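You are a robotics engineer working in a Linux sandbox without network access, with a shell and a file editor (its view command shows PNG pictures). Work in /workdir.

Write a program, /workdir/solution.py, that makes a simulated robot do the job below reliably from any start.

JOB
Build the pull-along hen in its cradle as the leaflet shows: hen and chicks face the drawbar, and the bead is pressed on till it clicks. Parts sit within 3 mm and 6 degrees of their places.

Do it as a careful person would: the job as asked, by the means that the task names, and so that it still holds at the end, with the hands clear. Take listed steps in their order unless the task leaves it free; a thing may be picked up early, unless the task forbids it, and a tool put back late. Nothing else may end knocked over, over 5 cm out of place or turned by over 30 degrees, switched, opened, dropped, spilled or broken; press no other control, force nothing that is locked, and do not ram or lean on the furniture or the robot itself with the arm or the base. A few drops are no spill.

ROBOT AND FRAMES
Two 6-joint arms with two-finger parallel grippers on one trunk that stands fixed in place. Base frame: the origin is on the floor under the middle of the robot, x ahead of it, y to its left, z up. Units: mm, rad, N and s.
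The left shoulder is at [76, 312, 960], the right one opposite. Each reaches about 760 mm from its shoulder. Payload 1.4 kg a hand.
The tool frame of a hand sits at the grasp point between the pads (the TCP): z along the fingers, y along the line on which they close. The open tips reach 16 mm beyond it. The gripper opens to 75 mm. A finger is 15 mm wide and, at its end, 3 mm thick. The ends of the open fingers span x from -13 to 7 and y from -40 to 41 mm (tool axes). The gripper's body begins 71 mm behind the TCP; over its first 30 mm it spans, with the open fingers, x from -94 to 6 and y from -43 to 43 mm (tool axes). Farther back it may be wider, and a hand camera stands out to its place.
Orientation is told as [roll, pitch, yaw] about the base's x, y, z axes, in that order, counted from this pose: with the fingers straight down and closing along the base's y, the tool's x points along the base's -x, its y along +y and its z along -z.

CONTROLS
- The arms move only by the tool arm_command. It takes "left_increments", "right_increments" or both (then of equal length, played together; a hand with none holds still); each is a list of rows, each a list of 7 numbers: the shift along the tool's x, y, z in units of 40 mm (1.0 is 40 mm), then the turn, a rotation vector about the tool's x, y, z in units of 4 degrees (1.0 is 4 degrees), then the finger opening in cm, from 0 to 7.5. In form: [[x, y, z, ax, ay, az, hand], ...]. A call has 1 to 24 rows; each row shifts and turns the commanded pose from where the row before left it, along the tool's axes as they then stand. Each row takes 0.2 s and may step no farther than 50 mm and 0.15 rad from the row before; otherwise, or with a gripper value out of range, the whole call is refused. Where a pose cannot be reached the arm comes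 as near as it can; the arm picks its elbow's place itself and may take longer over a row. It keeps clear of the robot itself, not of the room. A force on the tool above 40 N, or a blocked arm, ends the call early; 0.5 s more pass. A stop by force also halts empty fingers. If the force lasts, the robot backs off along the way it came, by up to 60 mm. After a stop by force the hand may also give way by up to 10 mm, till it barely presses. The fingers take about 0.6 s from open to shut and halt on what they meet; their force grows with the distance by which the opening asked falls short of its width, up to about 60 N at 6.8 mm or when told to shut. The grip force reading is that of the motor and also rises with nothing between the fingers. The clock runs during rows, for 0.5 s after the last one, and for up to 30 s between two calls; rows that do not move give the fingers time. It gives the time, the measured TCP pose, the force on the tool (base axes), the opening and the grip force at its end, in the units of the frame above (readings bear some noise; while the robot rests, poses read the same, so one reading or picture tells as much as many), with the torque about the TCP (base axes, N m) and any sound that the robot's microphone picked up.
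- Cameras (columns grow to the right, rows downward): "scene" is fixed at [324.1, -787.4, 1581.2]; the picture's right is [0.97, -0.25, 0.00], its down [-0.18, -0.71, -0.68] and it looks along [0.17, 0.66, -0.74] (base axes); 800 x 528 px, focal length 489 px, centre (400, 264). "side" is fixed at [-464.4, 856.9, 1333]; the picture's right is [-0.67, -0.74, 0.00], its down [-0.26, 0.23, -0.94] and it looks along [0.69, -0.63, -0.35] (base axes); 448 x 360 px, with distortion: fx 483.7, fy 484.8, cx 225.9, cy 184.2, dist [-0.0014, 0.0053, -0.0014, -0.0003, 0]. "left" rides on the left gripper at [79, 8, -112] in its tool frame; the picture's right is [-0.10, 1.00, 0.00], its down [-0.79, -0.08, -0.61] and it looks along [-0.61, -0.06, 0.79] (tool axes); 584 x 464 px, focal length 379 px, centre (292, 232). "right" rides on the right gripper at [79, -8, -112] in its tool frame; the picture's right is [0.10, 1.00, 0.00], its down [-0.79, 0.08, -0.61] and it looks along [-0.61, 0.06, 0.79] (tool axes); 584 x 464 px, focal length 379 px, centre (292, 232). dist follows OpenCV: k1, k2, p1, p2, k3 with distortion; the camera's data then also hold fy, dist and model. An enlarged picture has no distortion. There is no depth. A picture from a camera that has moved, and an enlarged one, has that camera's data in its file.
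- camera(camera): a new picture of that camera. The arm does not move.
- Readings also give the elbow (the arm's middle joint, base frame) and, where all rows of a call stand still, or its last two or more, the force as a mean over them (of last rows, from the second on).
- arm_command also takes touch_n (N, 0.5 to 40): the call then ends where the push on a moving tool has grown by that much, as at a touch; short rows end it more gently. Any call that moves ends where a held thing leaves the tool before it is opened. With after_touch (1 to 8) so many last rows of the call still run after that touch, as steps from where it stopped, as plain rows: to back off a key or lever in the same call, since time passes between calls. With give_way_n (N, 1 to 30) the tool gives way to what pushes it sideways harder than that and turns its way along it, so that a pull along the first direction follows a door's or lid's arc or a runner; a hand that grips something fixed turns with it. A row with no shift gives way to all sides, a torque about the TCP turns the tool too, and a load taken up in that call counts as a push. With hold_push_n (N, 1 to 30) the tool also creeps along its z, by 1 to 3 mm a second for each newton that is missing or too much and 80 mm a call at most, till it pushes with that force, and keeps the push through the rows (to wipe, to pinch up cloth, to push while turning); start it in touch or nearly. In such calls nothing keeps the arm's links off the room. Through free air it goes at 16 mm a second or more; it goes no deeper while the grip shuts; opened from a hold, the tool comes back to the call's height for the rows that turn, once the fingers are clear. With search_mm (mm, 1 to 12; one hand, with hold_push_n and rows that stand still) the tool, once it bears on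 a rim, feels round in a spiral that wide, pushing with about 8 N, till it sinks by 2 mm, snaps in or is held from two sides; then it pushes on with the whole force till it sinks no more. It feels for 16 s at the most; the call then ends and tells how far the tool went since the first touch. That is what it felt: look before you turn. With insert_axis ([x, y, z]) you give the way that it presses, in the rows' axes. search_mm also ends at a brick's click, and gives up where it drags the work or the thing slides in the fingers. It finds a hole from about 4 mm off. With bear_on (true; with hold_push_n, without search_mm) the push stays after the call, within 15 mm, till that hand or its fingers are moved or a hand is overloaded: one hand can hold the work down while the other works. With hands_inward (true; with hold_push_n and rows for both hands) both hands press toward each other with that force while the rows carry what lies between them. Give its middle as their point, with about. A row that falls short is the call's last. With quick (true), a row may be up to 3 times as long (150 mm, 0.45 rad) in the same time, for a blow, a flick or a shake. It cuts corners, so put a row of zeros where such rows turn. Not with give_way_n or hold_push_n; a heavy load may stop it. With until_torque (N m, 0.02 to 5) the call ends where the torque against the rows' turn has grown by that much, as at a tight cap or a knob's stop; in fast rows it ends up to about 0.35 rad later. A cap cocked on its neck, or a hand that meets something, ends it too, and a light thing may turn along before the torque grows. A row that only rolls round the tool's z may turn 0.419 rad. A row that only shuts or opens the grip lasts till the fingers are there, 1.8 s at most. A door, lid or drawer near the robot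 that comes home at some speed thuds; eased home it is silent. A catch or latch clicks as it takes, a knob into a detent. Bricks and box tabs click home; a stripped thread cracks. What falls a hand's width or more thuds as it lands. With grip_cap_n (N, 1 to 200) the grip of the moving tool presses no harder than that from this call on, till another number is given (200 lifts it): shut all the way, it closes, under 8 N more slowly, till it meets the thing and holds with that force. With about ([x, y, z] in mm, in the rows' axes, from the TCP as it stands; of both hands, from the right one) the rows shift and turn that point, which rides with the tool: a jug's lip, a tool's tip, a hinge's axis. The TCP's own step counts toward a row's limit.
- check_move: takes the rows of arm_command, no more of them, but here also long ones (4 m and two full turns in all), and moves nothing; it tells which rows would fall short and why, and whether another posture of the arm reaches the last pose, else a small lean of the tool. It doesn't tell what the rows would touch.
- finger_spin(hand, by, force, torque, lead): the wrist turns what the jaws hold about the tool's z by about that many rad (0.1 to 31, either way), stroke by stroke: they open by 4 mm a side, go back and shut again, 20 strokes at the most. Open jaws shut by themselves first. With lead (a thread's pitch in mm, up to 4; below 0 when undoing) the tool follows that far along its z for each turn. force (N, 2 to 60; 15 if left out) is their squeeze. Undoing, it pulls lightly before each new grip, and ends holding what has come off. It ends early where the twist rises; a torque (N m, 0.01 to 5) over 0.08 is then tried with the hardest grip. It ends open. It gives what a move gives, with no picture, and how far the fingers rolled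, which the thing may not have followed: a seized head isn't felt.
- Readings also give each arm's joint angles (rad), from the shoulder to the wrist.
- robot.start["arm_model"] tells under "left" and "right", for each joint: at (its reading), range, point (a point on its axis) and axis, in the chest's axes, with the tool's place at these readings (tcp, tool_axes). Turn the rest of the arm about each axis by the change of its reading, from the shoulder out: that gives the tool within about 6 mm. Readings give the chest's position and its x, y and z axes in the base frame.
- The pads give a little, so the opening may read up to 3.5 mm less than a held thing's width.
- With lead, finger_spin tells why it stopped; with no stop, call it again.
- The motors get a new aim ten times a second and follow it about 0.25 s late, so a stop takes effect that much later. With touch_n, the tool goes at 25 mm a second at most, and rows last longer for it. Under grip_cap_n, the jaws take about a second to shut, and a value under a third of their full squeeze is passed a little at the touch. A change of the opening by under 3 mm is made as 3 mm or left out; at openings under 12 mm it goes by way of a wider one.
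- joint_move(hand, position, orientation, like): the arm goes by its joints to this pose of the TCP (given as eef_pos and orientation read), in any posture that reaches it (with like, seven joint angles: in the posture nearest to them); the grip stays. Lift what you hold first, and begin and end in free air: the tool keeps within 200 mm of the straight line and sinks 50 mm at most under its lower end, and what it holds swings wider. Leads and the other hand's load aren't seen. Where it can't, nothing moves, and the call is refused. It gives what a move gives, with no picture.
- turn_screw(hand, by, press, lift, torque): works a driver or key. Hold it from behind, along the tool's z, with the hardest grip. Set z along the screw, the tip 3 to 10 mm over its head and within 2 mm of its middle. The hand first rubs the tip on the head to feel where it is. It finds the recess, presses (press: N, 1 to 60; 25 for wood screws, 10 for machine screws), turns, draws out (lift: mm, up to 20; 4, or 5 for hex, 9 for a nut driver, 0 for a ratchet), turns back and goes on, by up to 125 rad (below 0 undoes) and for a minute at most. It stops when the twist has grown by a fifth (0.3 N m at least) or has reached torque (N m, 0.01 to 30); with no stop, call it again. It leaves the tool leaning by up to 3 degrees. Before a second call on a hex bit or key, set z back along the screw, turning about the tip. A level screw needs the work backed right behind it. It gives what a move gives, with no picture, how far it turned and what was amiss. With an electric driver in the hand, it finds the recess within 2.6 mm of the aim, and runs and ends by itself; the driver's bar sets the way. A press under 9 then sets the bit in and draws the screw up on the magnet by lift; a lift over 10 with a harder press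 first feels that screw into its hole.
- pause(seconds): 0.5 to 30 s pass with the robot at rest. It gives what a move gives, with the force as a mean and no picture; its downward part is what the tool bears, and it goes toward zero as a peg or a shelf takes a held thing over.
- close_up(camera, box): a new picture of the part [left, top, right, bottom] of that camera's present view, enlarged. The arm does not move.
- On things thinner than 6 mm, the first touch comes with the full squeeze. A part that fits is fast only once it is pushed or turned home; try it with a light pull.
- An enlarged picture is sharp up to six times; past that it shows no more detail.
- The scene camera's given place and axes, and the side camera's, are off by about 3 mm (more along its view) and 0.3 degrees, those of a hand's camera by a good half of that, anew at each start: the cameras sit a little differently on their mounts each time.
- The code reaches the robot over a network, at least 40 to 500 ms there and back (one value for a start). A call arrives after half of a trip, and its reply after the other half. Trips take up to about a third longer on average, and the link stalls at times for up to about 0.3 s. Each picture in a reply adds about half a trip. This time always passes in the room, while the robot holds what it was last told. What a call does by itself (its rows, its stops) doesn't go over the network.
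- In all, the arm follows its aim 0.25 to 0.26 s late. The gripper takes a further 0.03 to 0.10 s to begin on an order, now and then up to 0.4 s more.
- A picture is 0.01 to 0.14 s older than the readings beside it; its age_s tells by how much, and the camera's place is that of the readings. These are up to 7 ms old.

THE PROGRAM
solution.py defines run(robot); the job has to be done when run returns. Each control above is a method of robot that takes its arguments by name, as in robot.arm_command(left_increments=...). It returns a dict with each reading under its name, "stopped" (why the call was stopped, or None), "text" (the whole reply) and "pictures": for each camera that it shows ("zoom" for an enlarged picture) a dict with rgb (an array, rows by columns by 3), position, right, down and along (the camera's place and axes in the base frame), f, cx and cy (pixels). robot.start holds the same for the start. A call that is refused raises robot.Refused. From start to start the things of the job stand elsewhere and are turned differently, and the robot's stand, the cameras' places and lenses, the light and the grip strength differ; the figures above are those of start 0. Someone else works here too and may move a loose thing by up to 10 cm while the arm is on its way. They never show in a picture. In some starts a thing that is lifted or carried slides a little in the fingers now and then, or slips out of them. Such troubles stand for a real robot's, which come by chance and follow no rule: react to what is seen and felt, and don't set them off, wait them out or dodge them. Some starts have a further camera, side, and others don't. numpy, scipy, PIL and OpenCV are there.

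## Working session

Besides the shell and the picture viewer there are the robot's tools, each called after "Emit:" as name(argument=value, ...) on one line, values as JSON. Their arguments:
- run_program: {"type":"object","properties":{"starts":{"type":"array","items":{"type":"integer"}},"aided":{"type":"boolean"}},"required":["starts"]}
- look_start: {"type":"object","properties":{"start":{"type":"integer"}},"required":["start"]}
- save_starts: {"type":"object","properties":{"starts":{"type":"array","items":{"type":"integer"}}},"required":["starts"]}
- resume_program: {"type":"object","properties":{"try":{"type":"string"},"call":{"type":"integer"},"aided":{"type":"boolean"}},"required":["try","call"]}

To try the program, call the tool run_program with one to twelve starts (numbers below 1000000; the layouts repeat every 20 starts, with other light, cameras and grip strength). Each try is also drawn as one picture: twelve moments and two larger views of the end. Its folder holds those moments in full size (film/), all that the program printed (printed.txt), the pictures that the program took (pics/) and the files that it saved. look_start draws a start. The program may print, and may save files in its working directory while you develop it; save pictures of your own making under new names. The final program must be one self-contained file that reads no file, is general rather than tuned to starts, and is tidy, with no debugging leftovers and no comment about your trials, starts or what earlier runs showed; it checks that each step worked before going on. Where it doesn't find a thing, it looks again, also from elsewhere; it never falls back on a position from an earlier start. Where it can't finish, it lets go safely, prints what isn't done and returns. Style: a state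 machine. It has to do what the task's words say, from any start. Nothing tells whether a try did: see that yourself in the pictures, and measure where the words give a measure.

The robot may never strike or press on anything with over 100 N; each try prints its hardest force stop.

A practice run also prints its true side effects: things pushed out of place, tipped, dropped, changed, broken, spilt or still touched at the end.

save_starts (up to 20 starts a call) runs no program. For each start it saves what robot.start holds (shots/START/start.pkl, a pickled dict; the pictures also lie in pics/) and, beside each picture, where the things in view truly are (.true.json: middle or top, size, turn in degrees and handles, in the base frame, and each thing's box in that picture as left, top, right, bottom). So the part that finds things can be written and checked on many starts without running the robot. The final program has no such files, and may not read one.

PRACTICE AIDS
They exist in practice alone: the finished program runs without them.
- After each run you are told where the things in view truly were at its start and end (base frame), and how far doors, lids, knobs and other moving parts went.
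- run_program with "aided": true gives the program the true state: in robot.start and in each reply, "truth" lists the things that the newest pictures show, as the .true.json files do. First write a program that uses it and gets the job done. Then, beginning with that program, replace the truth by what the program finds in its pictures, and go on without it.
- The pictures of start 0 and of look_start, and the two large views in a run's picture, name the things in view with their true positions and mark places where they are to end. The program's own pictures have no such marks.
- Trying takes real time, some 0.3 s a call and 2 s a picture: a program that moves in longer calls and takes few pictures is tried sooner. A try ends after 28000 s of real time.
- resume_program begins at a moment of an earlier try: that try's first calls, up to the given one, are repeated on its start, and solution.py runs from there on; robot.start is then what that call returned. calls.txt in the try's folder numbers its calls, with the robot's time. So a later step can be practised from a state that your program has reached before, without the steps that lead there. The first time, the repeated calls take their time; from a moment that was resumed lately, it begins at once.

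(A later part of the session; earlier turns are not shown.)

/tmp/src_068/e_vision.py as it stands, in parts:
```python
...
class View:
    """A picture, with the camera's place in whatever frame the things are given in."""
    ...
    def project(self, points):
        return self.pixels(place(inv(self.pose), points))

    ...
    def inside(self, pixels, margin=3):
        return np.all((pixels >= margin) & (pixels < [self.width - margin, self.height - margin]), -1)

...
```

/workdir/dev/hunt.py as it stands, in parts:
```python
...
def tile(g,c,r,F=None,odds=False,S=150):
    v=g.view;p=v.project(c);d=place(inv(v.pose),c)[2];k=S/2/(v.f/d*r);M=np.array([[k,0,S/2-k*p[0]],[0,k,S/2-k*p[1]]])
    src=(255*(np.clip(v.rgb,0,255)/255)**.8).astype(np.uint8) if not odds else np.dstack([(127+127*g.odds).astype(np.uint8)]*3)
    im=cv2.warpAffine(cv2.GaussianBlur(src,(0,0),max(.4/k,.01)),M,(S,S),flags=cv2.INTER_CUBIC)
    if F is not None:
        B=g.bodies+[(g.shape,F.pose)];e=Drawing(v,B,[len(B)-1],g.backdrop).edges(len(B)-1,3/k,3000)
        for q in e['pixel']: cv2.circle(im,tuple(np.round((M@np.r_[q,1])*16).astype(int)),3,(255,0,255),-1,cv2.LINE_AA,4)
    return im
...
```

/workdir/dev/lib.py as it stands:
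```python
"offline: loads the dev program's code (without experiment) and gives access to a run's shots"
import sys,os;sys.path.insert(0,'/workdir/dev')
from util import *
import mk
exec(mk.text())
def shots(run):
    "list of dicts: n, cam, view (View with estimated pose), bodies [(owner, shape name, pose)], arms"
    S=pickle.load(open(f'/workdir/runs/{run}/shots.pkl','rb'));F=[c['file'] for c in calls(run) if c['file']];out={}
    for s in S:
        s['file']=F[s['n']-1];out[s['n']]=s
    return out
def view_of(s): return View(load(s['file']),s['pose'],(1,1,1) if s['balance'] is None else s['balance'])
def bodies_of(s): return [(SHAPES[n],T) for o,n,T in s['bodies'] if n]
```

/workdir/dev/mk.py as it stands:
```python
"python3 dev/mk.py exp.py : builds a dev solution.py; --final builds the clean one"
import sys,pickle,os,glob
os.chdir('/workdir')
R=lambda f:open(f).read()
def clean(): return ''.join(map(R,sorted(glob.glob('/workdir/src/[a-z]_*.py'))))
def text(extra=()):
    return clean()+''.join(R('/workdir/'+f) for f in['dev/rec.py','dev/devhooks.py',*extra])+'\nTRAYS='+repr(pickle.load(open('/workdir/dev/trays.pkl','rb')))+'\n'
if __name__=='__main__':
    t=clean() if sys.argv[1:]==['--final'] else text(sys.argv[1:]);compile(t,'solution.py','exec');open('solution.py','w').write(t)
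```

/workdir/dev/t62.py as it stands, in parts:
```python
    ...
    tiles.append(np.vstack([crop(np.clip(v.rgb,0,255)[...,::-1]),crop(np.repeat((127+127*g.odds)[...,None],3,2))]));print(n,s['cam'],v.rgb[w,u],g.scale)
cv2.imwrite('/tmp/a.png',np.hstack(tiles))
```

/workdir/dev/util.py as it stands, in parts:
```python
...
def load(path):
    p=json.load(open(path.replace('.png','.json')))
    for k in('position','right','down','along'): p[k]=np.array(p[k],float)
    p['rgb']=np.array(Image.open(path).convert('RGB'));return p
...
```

Emit:
run_program(starts=[21,25,33,66,101,112,152,155,158])

```text
start 21: the program ran to its end; ended at 53 s after 192 calls; force stops 0; side effects: none; picture: runs/069_start21/film.png
truly, at the start (base frame, mm): red wheel middle [579.0, 276.0, 773.0], turned -85.0 degrees; walnut linchpin middle [502.0, 295.0, 763.0], turned -85.0 degrees; red wheel middle [586.0, 182.0, 773.0], turned -85.0 degrees; walnut linchpin middle [506.0, 247.0, 763.0], turned -85.0 degrees; red wheel middle [649.0, 281.0, 773.0], turned -85.0 degrees; walnut linchpin middle [510.0, 199.0, 763.0], turned -85.0 degrees; red wheel middle [656.0, 188.0, 773.0], turned -85.0 degrees; walnut linchpin middle [514.0, 151.0, 763.0], turned -85.0 degrees; walnut drawbar middle [379.0, 311.0, 745.0], turned -60.0 degrees; wooden hen middle [657.0, -399.0, 816.0], turned -88.0 degrees; walnut wing middle [507.0, -401.0, 764.0], turned -88.0 degrees; walnut wing middle [510.0, -477.0, 764.0], turned -88.0 degrees; red comb middle [505.0, -335.0, 768.0], turned -88.0 degrees; teal tail feather middle [579.0, -327.0, 786.0], turned -88.0 degrees; orange tail feather middle [582.0, -400.0, 784.0], turned -88.0 degrees; blue tail feather middle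 [584.0, -474.0, 776.0], turned -88.0 degrees
truly, at the end (base frame, mm): red wheel middle [579.0, 276.0, 773.0], turned -85.0 degrees; walnut linchpin middle [502.0, 295.0, 763.0], turned -85.0 degrees; red wheel middle [586.0, 182.0, 773.0], turned -85.0 degrees; walnut linchpin middle [506.0, 247.0, 763.0], turned -85.0 degrees; red wheel middle [649.0, 281.0, 773.0], turned -85.0 degrees; walnut linchpin middle [510.0, 199.0, 763.0], turned -85.0 degrees; red wheel middle [656.0, 188.0, 773.0], turned -85.0 degrees; walnut linchpin middle [514.0, 151.0, 763.0], turned -85.0 degrees; walnut drawbar middle [379.0, 311.0, 745.0], turned -60.0 degrees; wooden hen middle [657.0, -399.0, 816.0], turned -88.0 degrees; walnut wing middle [507.0, -401.0, 764.0], turned -88.0 degrees; walnut wing middle [510.0, -477.0, 764.0], turned -88.0 degrees; red comb middle [505.0, -335.0, 768.0], turned -88.0 degrees; teal tail feather middle [579.0, -327.0, 786.0], turned -88.0 degrees; orange tail feather middle [582.0, -400.0, 784.0], turned -88.0 degrees; blue tail feather middle [584.0, -474.0, 776.0], turned -88.0 degrees

start 25: the program ran to its end; ended at 57 s after 192 calls; force stops 0; side effects: none; picture: runs/069_start25/film.png
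truly, at the start (base frame, mm): red wheel middle [612.0, 277.0, 773.0], turned -116.0 degrees; walnut linchpin middle [555.0, 332.0, 763.0], turned -116.0 degrees; red wheel middle [571.0, 192.0, 773.0], turned -116.0 degrees; walnut linchpin middle [534.0, 288.0, 763.0], turned -116.0 degrees; red wheel middle [675.0, 246.0, 773.0], turned -116.0 degrees; walnut linchpin middle [513.0, 245.0, 763.0], turned -116.0 degrees; red wheel middle [634.0, 161.0, 773.0], turned -116.0 degrees; walnut linchpin middle [493.0, 202.0, 763.0], turned -116.0 degrees; walnut drawbar middle [410.0, 244.0, 745.0], turned -79.0 degrees; wooden hen middle [658.0, -411.0, 816.0], turned -83.0 degrees; walnut wing middle [509.0, -425.0, 764.0], turned -83.0 degrees; walnut wing middle [517.0, -500.0, 764.0], turned -83.0 degrees; red comb middle [501.0, -359.0, 768.0], turned -83.0 degrees; teal tail feather middle [575.0, -345.0, 786.0], turned -83.0 degrees; orange tail feather middle [583.0, -418.0, 784.0], turned -83.0 degrees; blue tail feather middle [592.0, -491.0, 776.0], turned -83.0 degrees
truly, at the end (base frame, mm): red wheel middle [612.0, 277.0, 773.0], turned -116.0 degrees; walnut linchpin middle [555.0, 332.0, 763.0], turned -116.0 degrees; red wheel middle [571.0, 192.0, 773.0], turned -116.0 degrees; walnut linchpin middle [534.0, 288.0, 763.0], turned -116.0 degrees; red wheel middle [675.0, 246.0, 773.0], turned -116.0 degrees; walnut linchpin middle [513.0, 245.0, 763.0], turned -116.0 degrees; red wheel middle [634.0, 161.0, 773.0], turned -116.0 degrees; walnut linchpin middle [493.0, 202.0, 763.0], turned -116.0 degrees; walnut drawbar middle [410.0, 244.0, 745.0], turned -79.0 degrees; wooden hen middle [658.0, -411.0, 816.0], turned -83.0 degrees; walnut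 wing middle [509.0, -425.0, 764.0], turned -83.0 degrees; walnut wing middle [517.0, -500.0, 764.0], turned -83.0 degrees; red comb middle [501.0, -359.0, 768.0], turned -83.0 degrees; teal tail feather middle [575.0, -345.0, 786.0], turned -83.0 degrees; orange tail feather middle [583.0, -418.0, 784.0], turned -83.0 degrees; blue tail feather middle [592.0, -491.0, 776.0], turned -83.0 degrees

start 33: the program ran to its end; ended at 46 s after 192 calls; force stops 0; side effects: none; picture: runs/069_start33/film.png
truly, at the start (base frame, mm): red wheel middle [600.0, 257.0, 773.0], turned -83.0 degrees; walnut linchpin middle [522.0, 273.0, 763.0], turned -83.0 degrees; red wheel middle [611.0, 164.0, 773.0], turned -83.0 degrees; walnut linchpin middle [528.0, 225.0, 763.0], turned -83.0 degrees; red wheel middle [669.0, 266.0, 773.0], turned -83.0 degrees; walnut linchpin middle [534.0, 177.0, 763.0], turned -83.0 degrees; red wheel middle [681.0, 173.0, 773.0], turned -83.0 degrees; walnut linchpin middle [540.0, 130.0, 763.0], turned -83.0 degrees; walnut drawbar middle [418.0, 251.0, 745.0], turned -98.0 degrees; wooden hen middle [635.0, -426.0, 816.0], turned -78.0 degrees; walnut wing middle [488.0, -454.0, 764.0], turned -78.0 degrees; walnut wing middle [504.0, -529.0, 764.0], turned -78.0 degrees; red comb middle [474.0, -390.0, 768.0], turned -78.0 degrees; teal tail feather middle [546.0, -368.0, 786.0], turned -78.0 degrees; orange tail feather middle [562.0, -440.0, 784.0], turned -78.0 degrees; blue tail feather middle [577.0, -512.0, 776.0], turned -78.0 degrees
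truly, at the end (base frame, mm): red wheel middle [600.0, 257.0, 773.0], turned -83.0 degrees; walnut linchpin middle [522.0, 273.0, 763.0], turned -83.0 degrees; red wheel middle [611.0, 164.0, 773.0], turned -83.0 degrees; walnut linchpin middle [528.0, 225.0, 763.0], turned -83.0 degrees; red wheel middle [669.0, 266.0, 773.0], turned -83.0 degrees; walnut linchpin middle [534.0, 177.0, 763.0], turned -83.0 degrees; red wheel middle [681.0, 173.0, 773.0], turned -83.0 degrees; walnut linchpin middle [540.0, 130.0, 763.0], turned -83.0 degrees; walnut drawbar middle [418.0, 251.0, 745.0], turned -98.0 degrees; wooden hen middle [635.0, -426.0, 816.0], turned -78.0 degrees; walnut wing middle [488.0, -454.0, 764.0], turned -78.0 degrees; walnut wing middle [504.0, -529.0, 764.0], turned -78.0 degrees; red comb middle [474.0, -390.0, 768.0], turned -78.0 degrees; teal tail feather middle [546.0, -368.0, 786.0], turned -78.0 degrees; orange tail feather middle [562.0, -440.0, 784.0], turned -78.0 degrees; blue tail feather middle [577.0, -512.0, 776.0], turned -78.0 degrees

start 66: the program ran to its end; ended at 34 s after 192 calls; force stops 0; side effects: none; picture: runs/069_start66/film.png
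truly, at the start (base frame, mm): red wheel middle [561.0, 314.0, 773.0], turned -72.0 degrees; walnut linchpin middle [482.0, 315.0, 763.0], turned -72.0 degrees; red wheel middle [590.0, 225.0, 773.0], turned -72.0 degrees; walnut linchpin middle [497.0, 270.0, 763.0], turned -72.0 degrees; red wheel middle [628.0, 335.0, 773.0], turned -72.0 degrees; walnut linchpin middle [511.0, 224.0, 763.0], turned -72.0 degrees; red wheel middle [656.0, 246.0, 773.0], turned -72.0 degrees; walnut linchpin middle [526.0, 178.0, 763.0], turned -72.0 degrees; walnut drawbar middle [374.0, 319.0, 745.0], turned -94.0 degrees; wooden hen middle [712.0, -474.0, 816.0], turned -89.0 degrees; walnut wing middle [562.0, -474.0, 764.0], turned -89.0 degrees; walnut wing middle [564.0, -550.0, 764.0], turned -89.0 degrees; red comb middle [561.0, -408.0, 768.0], turned -89.0 degrees; teal tail feather middle [636.0, -401.0, 786.0], turned -89.0 degrees; orange tail feather middle [637.0, -474.0, 784.0], turned -89.0 degrees; blue tail feather middle [639.0, -548.0, 776.0], turned -89.0 degrees
truly, at the end (base frame, mm): red wheel middle [561.0, 314.0, 773.0], turned -72.0 degrees; red wheel middle [590.0, 225.0, 773.0], turned -72.0 degrees; walnut linchpin middle [497.0, 270.0, 763.0], turned -72.0 degrees; red wheel middle [628.0, 335.0, 773.0], turned -72.0 degrees; walnut linchpin middle [511.0, 224.0, 763.0], turned -72.0 degrees; red wheel middle [656.0, 246.0, 773.0], turned -72.0 degrees; walnut linchpin middle [526.0, 178.0, 763.0], turned -72.0 degrees; walnut drawbar middle [374.0, 319.0, 745.0], turned -94.0 degrees; wooden hen middle [712.0, -474.0, 816.0], turned -89.0 degrees; walnut wing middle [562.0, -474.0, 764.0], turned -89.0 degrees; walnut wing middle [564.0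, -550.0, 764.0], turned -89.0 degrees; red comb middle [561.0, -408.0, 768.0], turned -89.0 degrees; teal tail feather middle [636.0, -401.0, 786.0], turned -89.0 degrees; orange tail feather middle [637.0, -474.0, 784.0], turned -89.0 degrees; blue tail feather middle [639.0, -548.0, 776.0], turned -89.0 degrees; wooden chick middle [491.0, -412.0, 778.0], turned -89.0 degrees

start 101: the program ran to its end; ended at 76 s after 192 calls; force stops 0; side effects: none; picture: runs/069_start101/film.png
truly, at the start (base frame, mm): red wheel middle [579.0, 276.0, 773.0], turned -85.0 degrees; walnut linchpin middle [502.0, 295.0, 763.0], turned -85.0 degrees; red wheel middle [586.0, 182.0, 773.0], turned -85.0 degrees; walnut linchpin middle [506.0, 247.0, 763.0], turned -85.0 degrees; red wheel middle [649.0, 281.0, 773.0], turned -85.0 degrees; walnut linchpin middle [510.0, 199.0, 763.0], turned -85.0 degrees; red wheel middle [656.0, 188.0, 773.0], turned -85.0 degrees; walnut linchpin middle [514.0, 151.0, 763.0], turned -85.0 degrees; walnut drawbar middle [379.0, 311.0, 745.0], turned -60.0 degrees; wooden hen middle [657.0, -399.0, 816.0], turned -88.0 degrees; walnut wing middle [507.0, -401.0, 764.0], turned -88.0 degrees; walnut wing middle [510.0, -477.0, 764.0], turned -88.0 degrees; red comb middle [505.0, -335.0, 768.0], turned -88.0 degrees; teal tail feather middle [580.0, -327.0, 786.0], turned -88.0 degrees; orange tail feather middle [582.0, -400.0, 784.0], turned -88.0 degrees; blue tail feather middle [585.0, -474.0, 776.0], turned -88.0 degrees
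truly, at the end (base frame, mm): red wheel middle [579.0, 276.0, 773.0], turned -85.0 degrees; walnut linchpin middle [502.0, 295.0, 763.0], turned -85.0 degrees; red wheel middle [586.0, 182.0, 773.0], turned -85.0 degrees; walnut linchpin middle [506.0, 247.0, 763.0], turned -85.0 degrees; red wheel middle [649.0, 281.0, 773.0], turned -85.0 degrees; walnut linchpin middle [510.0, 199.0, 763.0], turned -85.0 degrees; red wheel middle [656.0, 188.0, 773.0], turned -85.0 degrees; walnut linchpin middle [514.0, 151.0, 763.0], turned -85.0 degrees; walnut drawbar middle [379.0, 311.0, 745.0], turned -60.0 degrees; wooden hen middle [657.0, -399.0, 816.0], turned -88.0 degrees; walnut wing middle [507.0, -401.0, 764.0], turned -88.0 degrees; walnut wing middle [510.0, -477.0, 764.0], turned -88.0 degrees; red comb middle [505.0, -335.0, 768.0], turned -88.0 degrees; teal tail feather middle [580.0, -327.0, 786.0], turned -88.0 degrees; orange tail feather middle [582.0, -400.0, 784.0], turned -88.0 degrees; blue tail feather middle [585.0, -474.0, 776.0], turned -88.0 degrees

start 112: the program ran to its end; ended at 97 s after 192 calls; force stops 0; side effects: none; picture: runs/069_start112/film.png
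truly, at the start (base frame, mm): red wheel middle [648.0, 319.0, 773.0], turned -104.0 degrees; walnut linchpin middle [581.0, 361.0, 763.0], turned -104.0 degrees; red wheel middle [626.0, 228.0, 773.0], turned -104.0 degrees; walnut linchpin middle [570.0, 314.0, 763.0], turned -104.0 degrees; red wheel middle [716.0, 302.0, 773.0], turned -104.0 degrees; walnut linchpin middle [558.0, 268.0, 763.0], turned -104.0 degrees; red wheel middle [694.0, 211.0, 773.0], turned -104.0 degrees; walnut linchpin middle [547.0, 221.0, 763.0], turned -104.0 degrees; walnut drawbar middle [469.0, 339.0, 745.0], turned -99.0 degrees; wooden hen middle [614.0, -511.0, 816.0], turned -115.0 degrees; walnut wing middle [479.0, -445.0, 764.0], turned -115.0 degrees; walnut wing middle [447.0, -513.0, 764.0], turned -115.0 degrees; red comb middle [507.0, -385.0, 768.0], turned -115.0 degrees; teal tail feather middle [577.0, -411.0, 786.0], turned -115.0 degrees; orange tail feather middle [546.0, -478.0, 784.0], turned -115.0 degrees; blue tail feather middle [515.0, -544.0, 776.0], turned -115.0 degrees
truly, at the end (base frame, mm): red wheel middle [648.0, 319.0, 773.0], turned -104.0 degrees; walnut linchpin middle [581.0, 361.0, 763.0], turned -104.0 degrees; red wheel middle [626.0, 228.0, 773.0], turned -104.0 degrees; walnut linchpin middle [570.0, 314.0, 763.0], turned -104.0 degrees; red wheel middle [716.0, 302.0, 773.0], turned -104.0 degrees; walnut linchpin middle [558.0, 268.0, 763.0], turned -104.0 degrees; red wheel middle [694.0, 211.0, 773.0], turned -104.0 degrees; walnut linchpin middle [547.0, 221.0, 763.0], turned -104.0 degrees; walnut drawbar middle [469.0, 339.0, 745.0], turned -99.0 degrees; wooden hen middle [614.0, -511.0, 816.0], turned -115.0 degrees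; walnut wing middle [479.0, -445.0, 764.0], turned -115.0 degrees; walnut wing middle [447.0, -513.0, 764.0], turned -115.0 degrees; red comb middle [507.0, -385.0, 768.0], turned -115.0 degrees; teal tail feather middle [577.0, -411.0, 786.0], turned -115.0 degrees; orange tail feather middle [546.0, -478.0, 784.0], turned -115.0 degrees; blue tail feather middle [515.0, -544.0, 776.0], turned -115.0 degrees

start 152: the program ran to its end; ended at 51 s after 192 calls; force stops 0; side effects: none; picture: runs/069_start152/film.png
truly, at the start (base frame, mm): red wheel middle [648.0, 319.0, 773.0], turned -104.0 degrees; walnut linchpin middle [581.0, 361.0, 763.0], turned -104.0 degrees; red wheel middle [626.0, 228.0, 773.0], turned -104.0 degrees; walnut linchpin middle [570.0, 314.0, 763.0], turned -104.0 degrees; red wheel middle [716.0, 302.0, 773.0], turned -104.0 degrees; walnut linchpin middle [558.0, 268.0, 763.0], turned -104.0 degrees; red wheel middle [694.0, 211.0, 773.0], turned -104.0 degrees; walnut linchpin middle [547.0, 221.0, 763.0], turned -104.0 degrees; walnut drawbar middle [469.0, 339.0, 745.0], turned -99.0 degrees; wooden hen middle [614.0, -511.0, 816.0], turned -115.0 degrees; walnut wing middle [479.0, -445.0, 764.0], turned -115.0 degrees; walnut wing middle [447.0, -513.0, 764.0], turned -115.0 degrees; red comb middle [507.0, -385.0, 768.0], turned -115.0 degrees; teal tail feather middle [577.0, -411.0, 786.0], turned -115.0 degrees; orange tail feather middle [546.0, -478.0, 784.0], turned -115.0 degrees; blue tail feather middle [515.0, -544.0, 776.0], turned -115.0 degrees
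truly, at the end (base frame, mm): red wheel middle [648.0, 319.0, 773.0], turned -104.0 degrees; walnut linchpin middle [581.0, 361.0, 763.0], turned -104.0 degrees; red wheel middle [626.0, 228.0, 773.0], turned -104.0 degrees; walnut linchpin middle [570.0, 314.0, 763.0], turned -104.0 degrees; red wheel middle [716.0, 302.0, 773.0], turned -104.0 degrees; walnut linchpin middle [558.0, 268.0, 763.0], turned -104.0 degrees; red wheel middle [694.0, 211.0, 773.0], turned -104.0 degrees; walnut linchpin middle [547.0, 221.0, 763.0], turned -104.0 degrees; walnut drawbar middle [469.0, 339.0, 745.0], turned -99.0 degrees; wooden hen middle [614.0, -511.0, 816.0], turned -115.0 degrees; walnut wing middle [479.0, -445.0, 764.0], turned -115.0 degrees; walnut wing middle [447.0, -513.0, 764.0], turned -115.0 degrees; red comb middle [507.0, -385.0, 768.0], turned -115.0 degrees; teal tail feather middle [577.0, -411.0, 786.0], turned -115.0 degrees; orange tail feather middle [546.0, -478.0, 784.0], turned -115.0 degrees; blue tail feather middle [515.0, -544.0, 776.0], turned -115.0 degrees

start 155: the program ran to its end; ended at 56 s after 192 calls; force stops 0; side effects: none; picture: runs/069_start155/film.png
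truly, at the start (base frame, mm): red wheel middle [574.0, 273.0, 773.0], turned -102.0 degrees; walnut linchpin middle [505.0, 313.0, 763.0], turned -102.0 degrees; red wheel middle [554.0, 181.0, 773.0], turned -102.0 degrees; walnut linchpin middle [495.0, 266.0, 763.0], turned -102.0 degrees; red wheel middle [642.0, 259.0, 773.0], turned -102.0 degrees; walnut linchpin middle [485.0, 219.0, 763.0], turned -102.0 degrees; red wheel middle [623.0, 167.0, 773.0], turned -102.0 degrees; walnut linchpin middle [475.0, 172.0, 763.0], turned -102.0 degrees; walnut drawbar middle [405.0, 300.0, 745.0], turned -88.0 degrees; wooden hen middle [717.0, -459.0, 816.0], turned -95.0 degrees; walnut wing middle [568.0, -442.0, 764.0], turned -95.0 degrees; walnut wing middle [561.0, -518.0, 764.0], turned -95.0 degrees; red comb middle [574.0, -376.0, 768.0], turned -95.0 degrees; teal tail feather middle [649.0, -377.0, 786.0], turned -95.0 degrees; orange tail feather middle [642.0, -450.0, 784.0], turned -95.0 degrees; blue tail feather middle [635.0, -524.0, 776.0], turned -95.0 degrees
truly, at the end (base frame, mm): red wheel middle [574.0, 273.0, 773.0], turned -102.0 degrees; red wheel middle [554.0, 181.0, 773.0], turned -102.0 degrees; red wheel middle [642.0, 259.0, 773.0], turned -102.0 degrees; walnut linchpin middle [485.0, 219.0, 763.0], turned -102.0 degrees; red wheel middle [623.0, 167.0, 773.0], turned -102.0 degrees; walnut linchpin middle [475.0, 172.0, 763.0], turned -102.0 degrees; walnut drawbar middle [405.0, 300.0, 745.0], turned -88.0 degrees; wooden hen middle [717.0, -459.0, 816.0], turned -95.0 degrees; walnut wing middle [568.0, -442.0, 764.0], turned -95.0 degrees; walnut wing middle [561.0, -518.0, 764.0], turned -95.0 degrees; red comb middle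 [574.0, -376.0, 768.0], turned -95.0 degrees; teal tail feather middle [649.0, -377.0, 786.0], turned -95.0 degrees; orange tail feather middle [642.0, -450.0, 784.0], turned -95.0 degrees; blue tail feather middle [635.0, -524.0, 776.0], turned -95.0 degrees; wooden chick middle [504.0, -373.0, 778.0], turned -95.0 degrees; wooden chick middle [498.0, -441.0, 778.0], turned -95.0 degrees

start 158: the program ran to its end; ended at 34 s after 192 calls; force stops 0; side effects: none; picture: runs/069_start158/film.png
truly, at the start (base frame, mm): red wheel middle [597.0, 279.0, 773.0], turned -125.0 degrees; walnut linchpin middle [550.0, 343.0, 763.0], turned -125.0 degrees; red wheel middle [542.0, 203.0, 773.0], turned -125.0 degrees; walnut linchpin middle [523.0, 304.0, 763.0], turned -125.0 degrees; red wheel middle [654.0, 239.0, 773.0], turned -125.0 degrees; walnut linchpin middle [495.0, 265.0, 763.0], turned -125.0 degrees; red wheel middle [599.0, 162.0, 773.0], turned -125.0 degrees; walnut linchpin middle [467.0, 226.0, 763.0], turned -125.0 degrees; walnut drawbar middle [360.0, 282.0, 745.0], turned -85.0 degrees; wooden hen middle [659.0, -453.0, 816.0], turned -93.0 degrees; walnut wing middle [509.0, -442.0, 764.0], turned -93.0 degrees; walnut wing middle [505.0, -518.0, 764.0], turned -93.0 degrees; red comb middle [513.0, -376.0, 768.0], turned -93.0 degrees; teal tail feather middle [588.0, -374.0, 786.0], turned -93.0 degrees; orange tail feather middle [584.0, -447.0, 784.0], turned -93.0 degrees; blue tail feather middle [580.0, -521.0, 776.0], turned -93.0 degrees
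truly, at the end (base frame, mm): red wheel middle [597.0, 279.0, 773.0], turned -125.0 degrees; walnut linchpin middle [550.0, 343.0, 763.0], turned -125.0 degrees; red wheel middle [542.0, 203.0, 773.0], turned -125.0 degrees; walnut linchpin middle [523.0, 304.0, 763.0], turned -125.0 degrees; red wheel middle [654.0, 239.0, 773.0], turned -125.0 degrees; walnut linchpin middle [495.0, 265.0, 763.0], turned -125.0 degrees; red wheel middle [599.0, 162.0, 773.0], turned -125.0 degrees; walnut linchpin middle [467.0, 226.0, 763.0], turned -125.0 degrees; walnut drawbar middle [360.0, 282.0, 745.0], turned -85.0 degrees; wooden hen middle [659.0, -453.0, 816.0], turned -93.0 degrees; walnut wing middle [509.0, -442.0, 764.0], turned -93.0 degrees; walnut wing middle [505.0, -518.0, 764.0], turned -93.0 degrees; red comb middle [513.0, -376.0, 768.0], turned -93.0 degrees; teal tail feather middle [588.0, -374.0, 786.0], turned -93.0 degrees; orange tail feather middle [584.0, -447.0, 784.0], turned -93.0 degrees; blue tail feather middle [580.0, -521.0, 776.0], turned -93.0 degrees
```

```bash
cd /workdir; rm -rf runs/069_*/pics; cat > dev/dk.py <<'E'
from lib import *
DARK=[21,25,33,66,101,112,152,155,158]
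def data(n): return pickle.load(open(f'/workdir/runs/069_start{n}/dark.pkl','rb'))
E
cd dev; rm -f /tmp/a.png; cat > /tmp/t.py <<'E'
from dk import *
ims=[]
for n in DARK:
    P=data(n);row=[]
    for k in('over1','over5','over3'):
        a=P[k]['rgb'].mean(0).astype(np.float32);a=cv2.resize(a[:370],(350,222),interpolation=cv2.INTER_AREA)
        lv=np.percentile(a[:120].mean(2),65);bl=np.percentile(a,3)
        im=(255*np.clip((a-bl)/(1.9*lv-bl),0,1)**.7).astype(np.uint8);cv2.putText(im,f'{n} {lv:.1f} s{P[k]["rgb"][...,0].std(0,ddof=1)[:200].mean():.1f}',(4,14),0,.5,(0,255,255),1);ims.append(im)
tile(ims,6,'/tmp/a.png')
E
PYTHONPATH=. python3 /tmp/t.py
```

```text
Traceback (most recent call last):
  File "/tmp/t.py", line 1, in <module>
    from dk import *
  File "/tmp/dk.py", line 1, in <module>
    import numpy as np,cv2,sys
ModuleNotFoundError: No module named 'cv2'
```

View /tmp/a.png

```text
The path /tmp/a.png does not exist. Please provide a valid path.
```

```bash
cd /workdir/dev; rm /tmp/dk.py; mv /tmp/t.py t70.py; python3 t70.py
```

```text
(no output)
```

View /tmp/a.png

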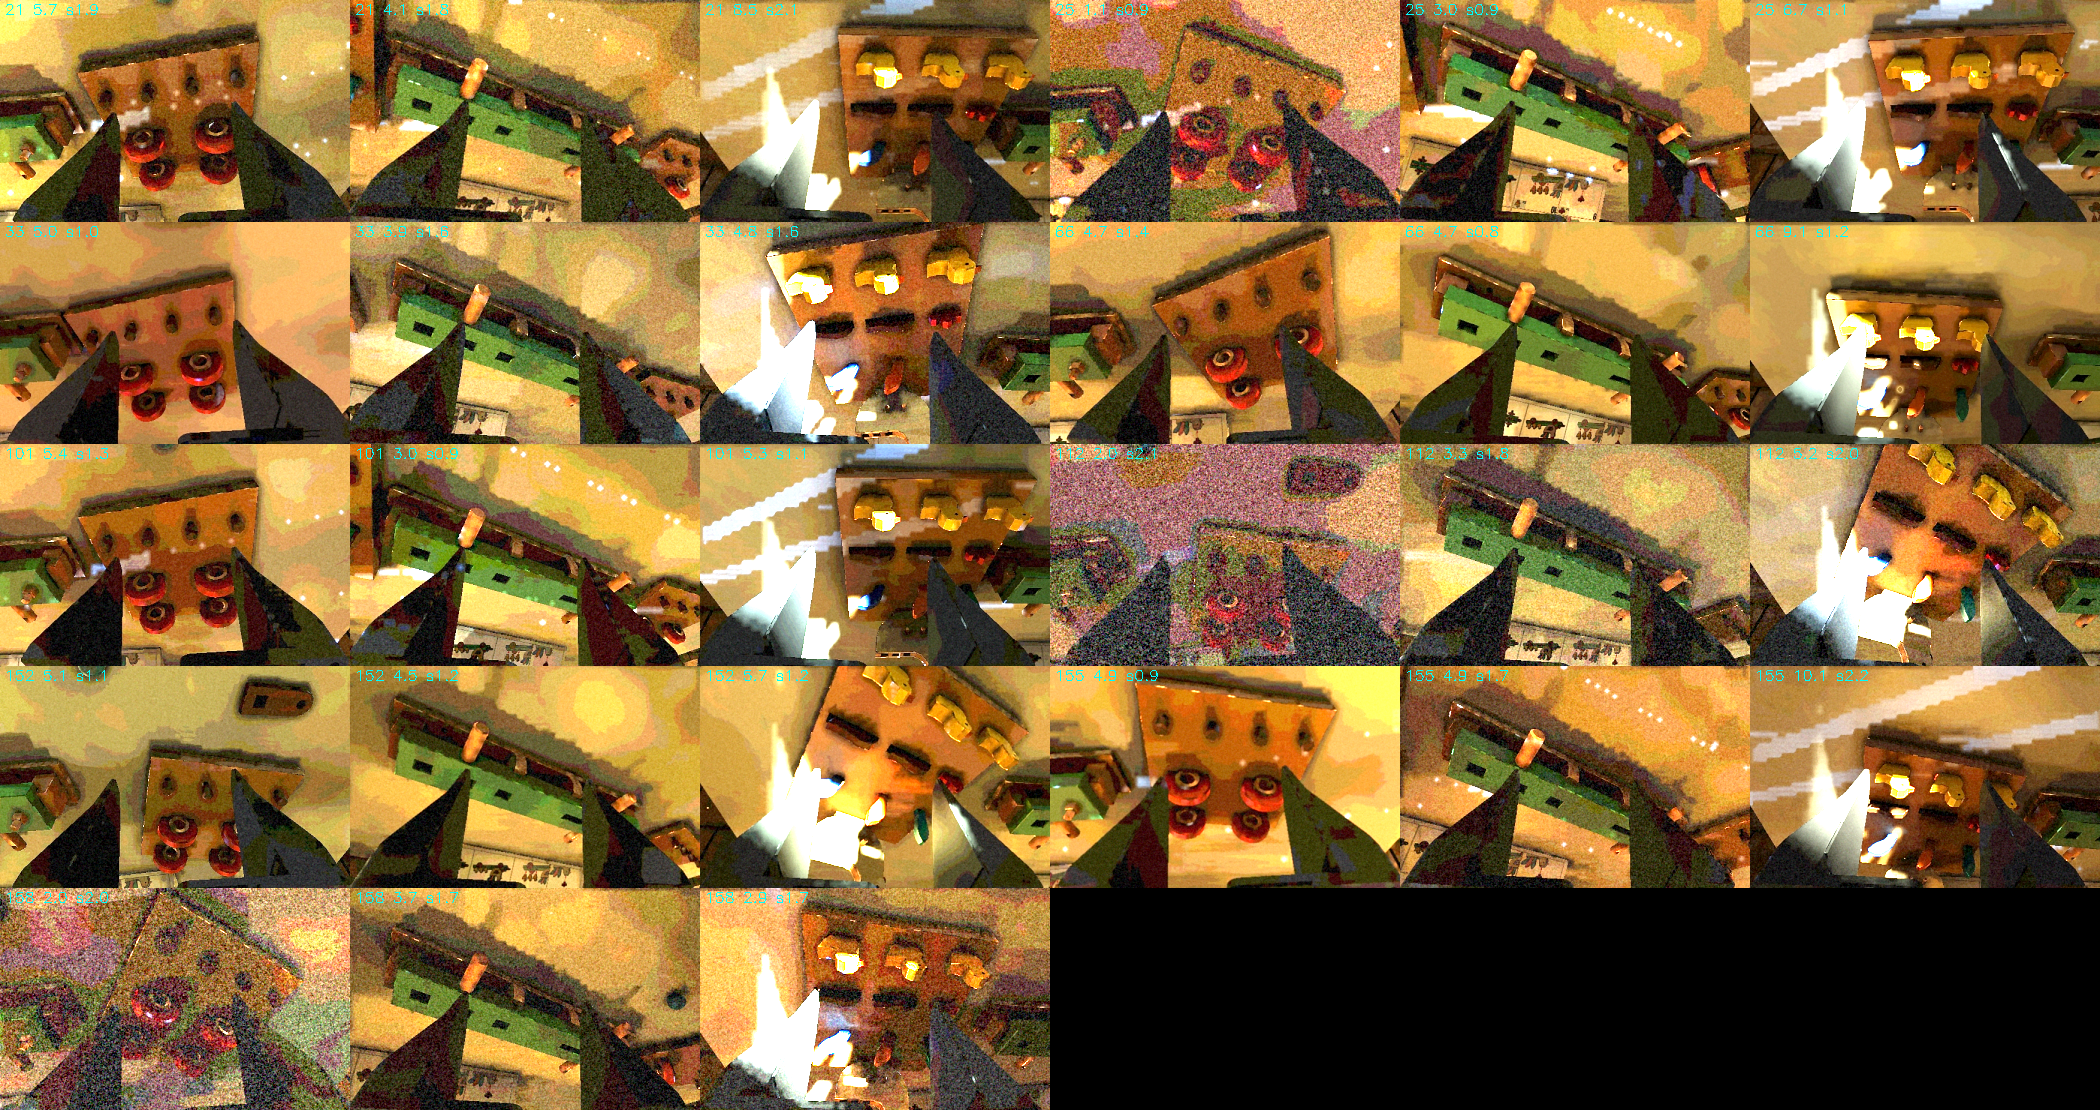

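```bash
cd /workdir/dev; cat > t71.py <<'E'
from dk import *
from scipy.stats import norm
def unbias(m,s):
    x=np.linspace(-3*s,6*s,200);y=x*norm.cdf(x/s)+s*norm.pdf(x/s);return np.where(m>y[-1],m,np.interp(m,y,x))
for n in DARK:
    P=data(n);print(n)
    for spots in([(440,130,740),(430,60,740)],[(440,-100,740),(440,-200,740)],[(400,-330,740),(380,-450,740)]):
        out=[]
        for k,p in P.items():
            if k in('scene_t1','scene_t2','scene_post'): continue
            v=View(dict(p,rgb=p['rgb'].mean(0)),p['pose']);px=v.project(np.array(spots,float))[0]
            if v.inside(px,8):
                u,w=px.astype(int);patch=p['rgb'][:,w-5:w+6,u-5:u+6].astype(float);s=patch[...,0].std(0,ddof=1).mean()
                out.append(f"{k} {patch.mean((0,1,2)).round(1)}")
        print('   ',*out)
E
python3 t71.py
```

```text
21
    scene [6.5 4.7 2. ] scene_ch [6.6 4.7 1.9] over0 [9.2 6.9 2.8] over0z [7.4 5.2 2.2] over1 [9.8 7.3 3.1] over4 [3.5 4.  3.4]
    scene [2.6 1.9 1.1] scene_ch [2.9 1.9 1.1] over0 [1.7 1.8 0.7] over2 [11.4  7.8  3.3] over4 [6.2 7.4 6.3] over5 [7.  5.2 2.1]
    scene [1.5 1.2 0.6] over3 [2.6 1.9 1.2] over4 [4.5 2.4 1.1]
25
    scene [3.9 2.7 1. ] scene_ch [4.6 2.8 1. ] over0 [1.5 0.9 0.6] over0z [1.4 0.8 0.4] over1 [1.4 0.8 0.7] over4 [2.9 3.5 3.5]
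    scene [4.8 3.4 0.9] scene_ch [6.2 3.8 1.4] over0 [0.8 0.8 0.3] over2 [2.  1.4 0.7] over4 [4.9 4.8 3.4] over5 [6.4 4.2 1.9]
    scene [4.7 3.3 1.5] over3 [4.9 2.9 1.1] over4 [3.7 2.3 1.1]
33
    scene [5.8 5.  2.4] over0 [8.4 5.2 2.8] over0z [7.  4.9 2.1] over1 [7.6 5.3 2. ] over4 [3.6 5.2 6.5]
    scene [7.  5.3 3. ] scene_ch [7.9 5.9 3. ] over0 [1.3 1.1 1. ] over2 [10.   6.4  2.9] over4 [ 6.5  9.3 11.3] over5 [7.2 5.7 2.8]
    scene [7.7 6.2 4. ] scene_ch [7.9 6.4 4.1] over3 [6.4 5.1 3.5] over4 [7.9 4.5 0.9]
66
    scene [6.1 4.2 2. ] scene_ch [7.1 4.9 2. ] side_post [7.1 4.8 2.1] over0 [7.  4.9 1.9] over0z [6.9 4.7 2. ] over1 [8.8 5.5 2.3] over4 [2.8 3.3 2.9]
    scene [1.1 1.1 0.5] scene_ch [1.1 1.  0.3] over0 [1.2 1.2 1.1] over2 [9.7 6.3 2.3] over4 [5.9 6.1 4.4] over5 [8.8 6.1 2.1]
    scene [9.5 6.8 3.3] over3 [12.3  9.1  3.9] over4 [12.   8.7  3.8]
101
    scene [5.3 3.8 1.8] over0 [8.6 5.5 2.2] over0z [9.5 6.7 3. ] over1 [9.1 5.9 2.5] over4 [2.2 3.3 3.3]
    scene [4.8 3.5 1.1] scene_ch [5.1 3.7 1.2] over0 [1.1 1.1 1.1] over2 [9.9 6.4 1.8] over4 [4.6 4.6 3.3] over5 [5.7 4.1 1.3]
    scene [2.5 2.  1.2] scene_ch [2.5 2.2 1.3] over3 [1.2 1.1 0.5] over4 [3.3 2.3 1.1]
112
    scene [5.1 4.2 2.2] scene_ch [5.9 4.3 2.1] over0 [2.6 1.8 1.6] over0z [2.5 1.8 1.6] over1 [2.4 1.6 1.4] over4 [2.7 3.7 4.3]
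    scene [1.  0.9 0.9] scene_ch [1.  1.  0.7] over0 [1.1 1.2 1.1] over2 [3.6 2.5 1.7] over4 [4.8 5.6 5.7] over5 [6.  4.6 2.1]
    scene [0.9 0.7 0.4] over3 [4.7 4.  2.3] over4 [4.4 3.3 2.2]
152
    scene [5.1 4.2 2.1] scene_ch [5.1 4.2 1.2] over0 [5.7 4.7 2.1] over0z [5.8 4.8 2.3] over1 [6.  4.9 2.6] over4 [3.1 4.4 4.1]
    scene [1.4 1.9 1.6] scene_ch [1.1 1.2 0.8] over0 [1.2 1.2 1.3] over2 [9.2 8.2 3.5] over4 [5.4 7.6 7.1] over5 [9.1 7.2 2.2]
    scene [5.8 4.6 1.9] over3 [7.4 5.3 2.2] over4 [7.4 5.  1.8]
155
    scene [5.3 3.7 1.2] scene_ch [6.  4.3 1.2] side_post [7.1 4.5 1.4] over0 [7.8 4.9 1.2] over0z [8.6 5.2 1.3] over1 [8.7 5.1 1.2] over4 [4.5 5.3 4.5]
    scene [6.6 5.1 1.1] scene_ch [7.2 5.  2.1] over0 [1.2 1.2 1.2] over2 [10.1  6.3  1.8] over4 [9.3 8.1 5.8] over5 [9.2 5.5 2.1]
    scene [9.8 7.6 3.3] over3 [12.7  8.3  3.6] over4 [13.   8.6  3.7]
158
    scene [6.6 3.8 1.9] scene_ch [6.7 4.4 1.9] over0 [3.4 2.6 1.6] over0z [3.6 2.6 1.6] over1 [3.5 2.4 1.8] over4 [2.8 3.5 3.3]
    scene [8.  4.7 1.8] scene_ch [8.5 4.9 1.9] over0 [1.5 1.5 1. ] over2 [3.2 2.6 1.8] over4 [4.9 5.5 4.5] over5 [6.6 4.5 1.9]
    scene [7.6 4.9 1.9] over3 [3.7 2.6 1. ] over4 [7.6 5.2 1.8]
```

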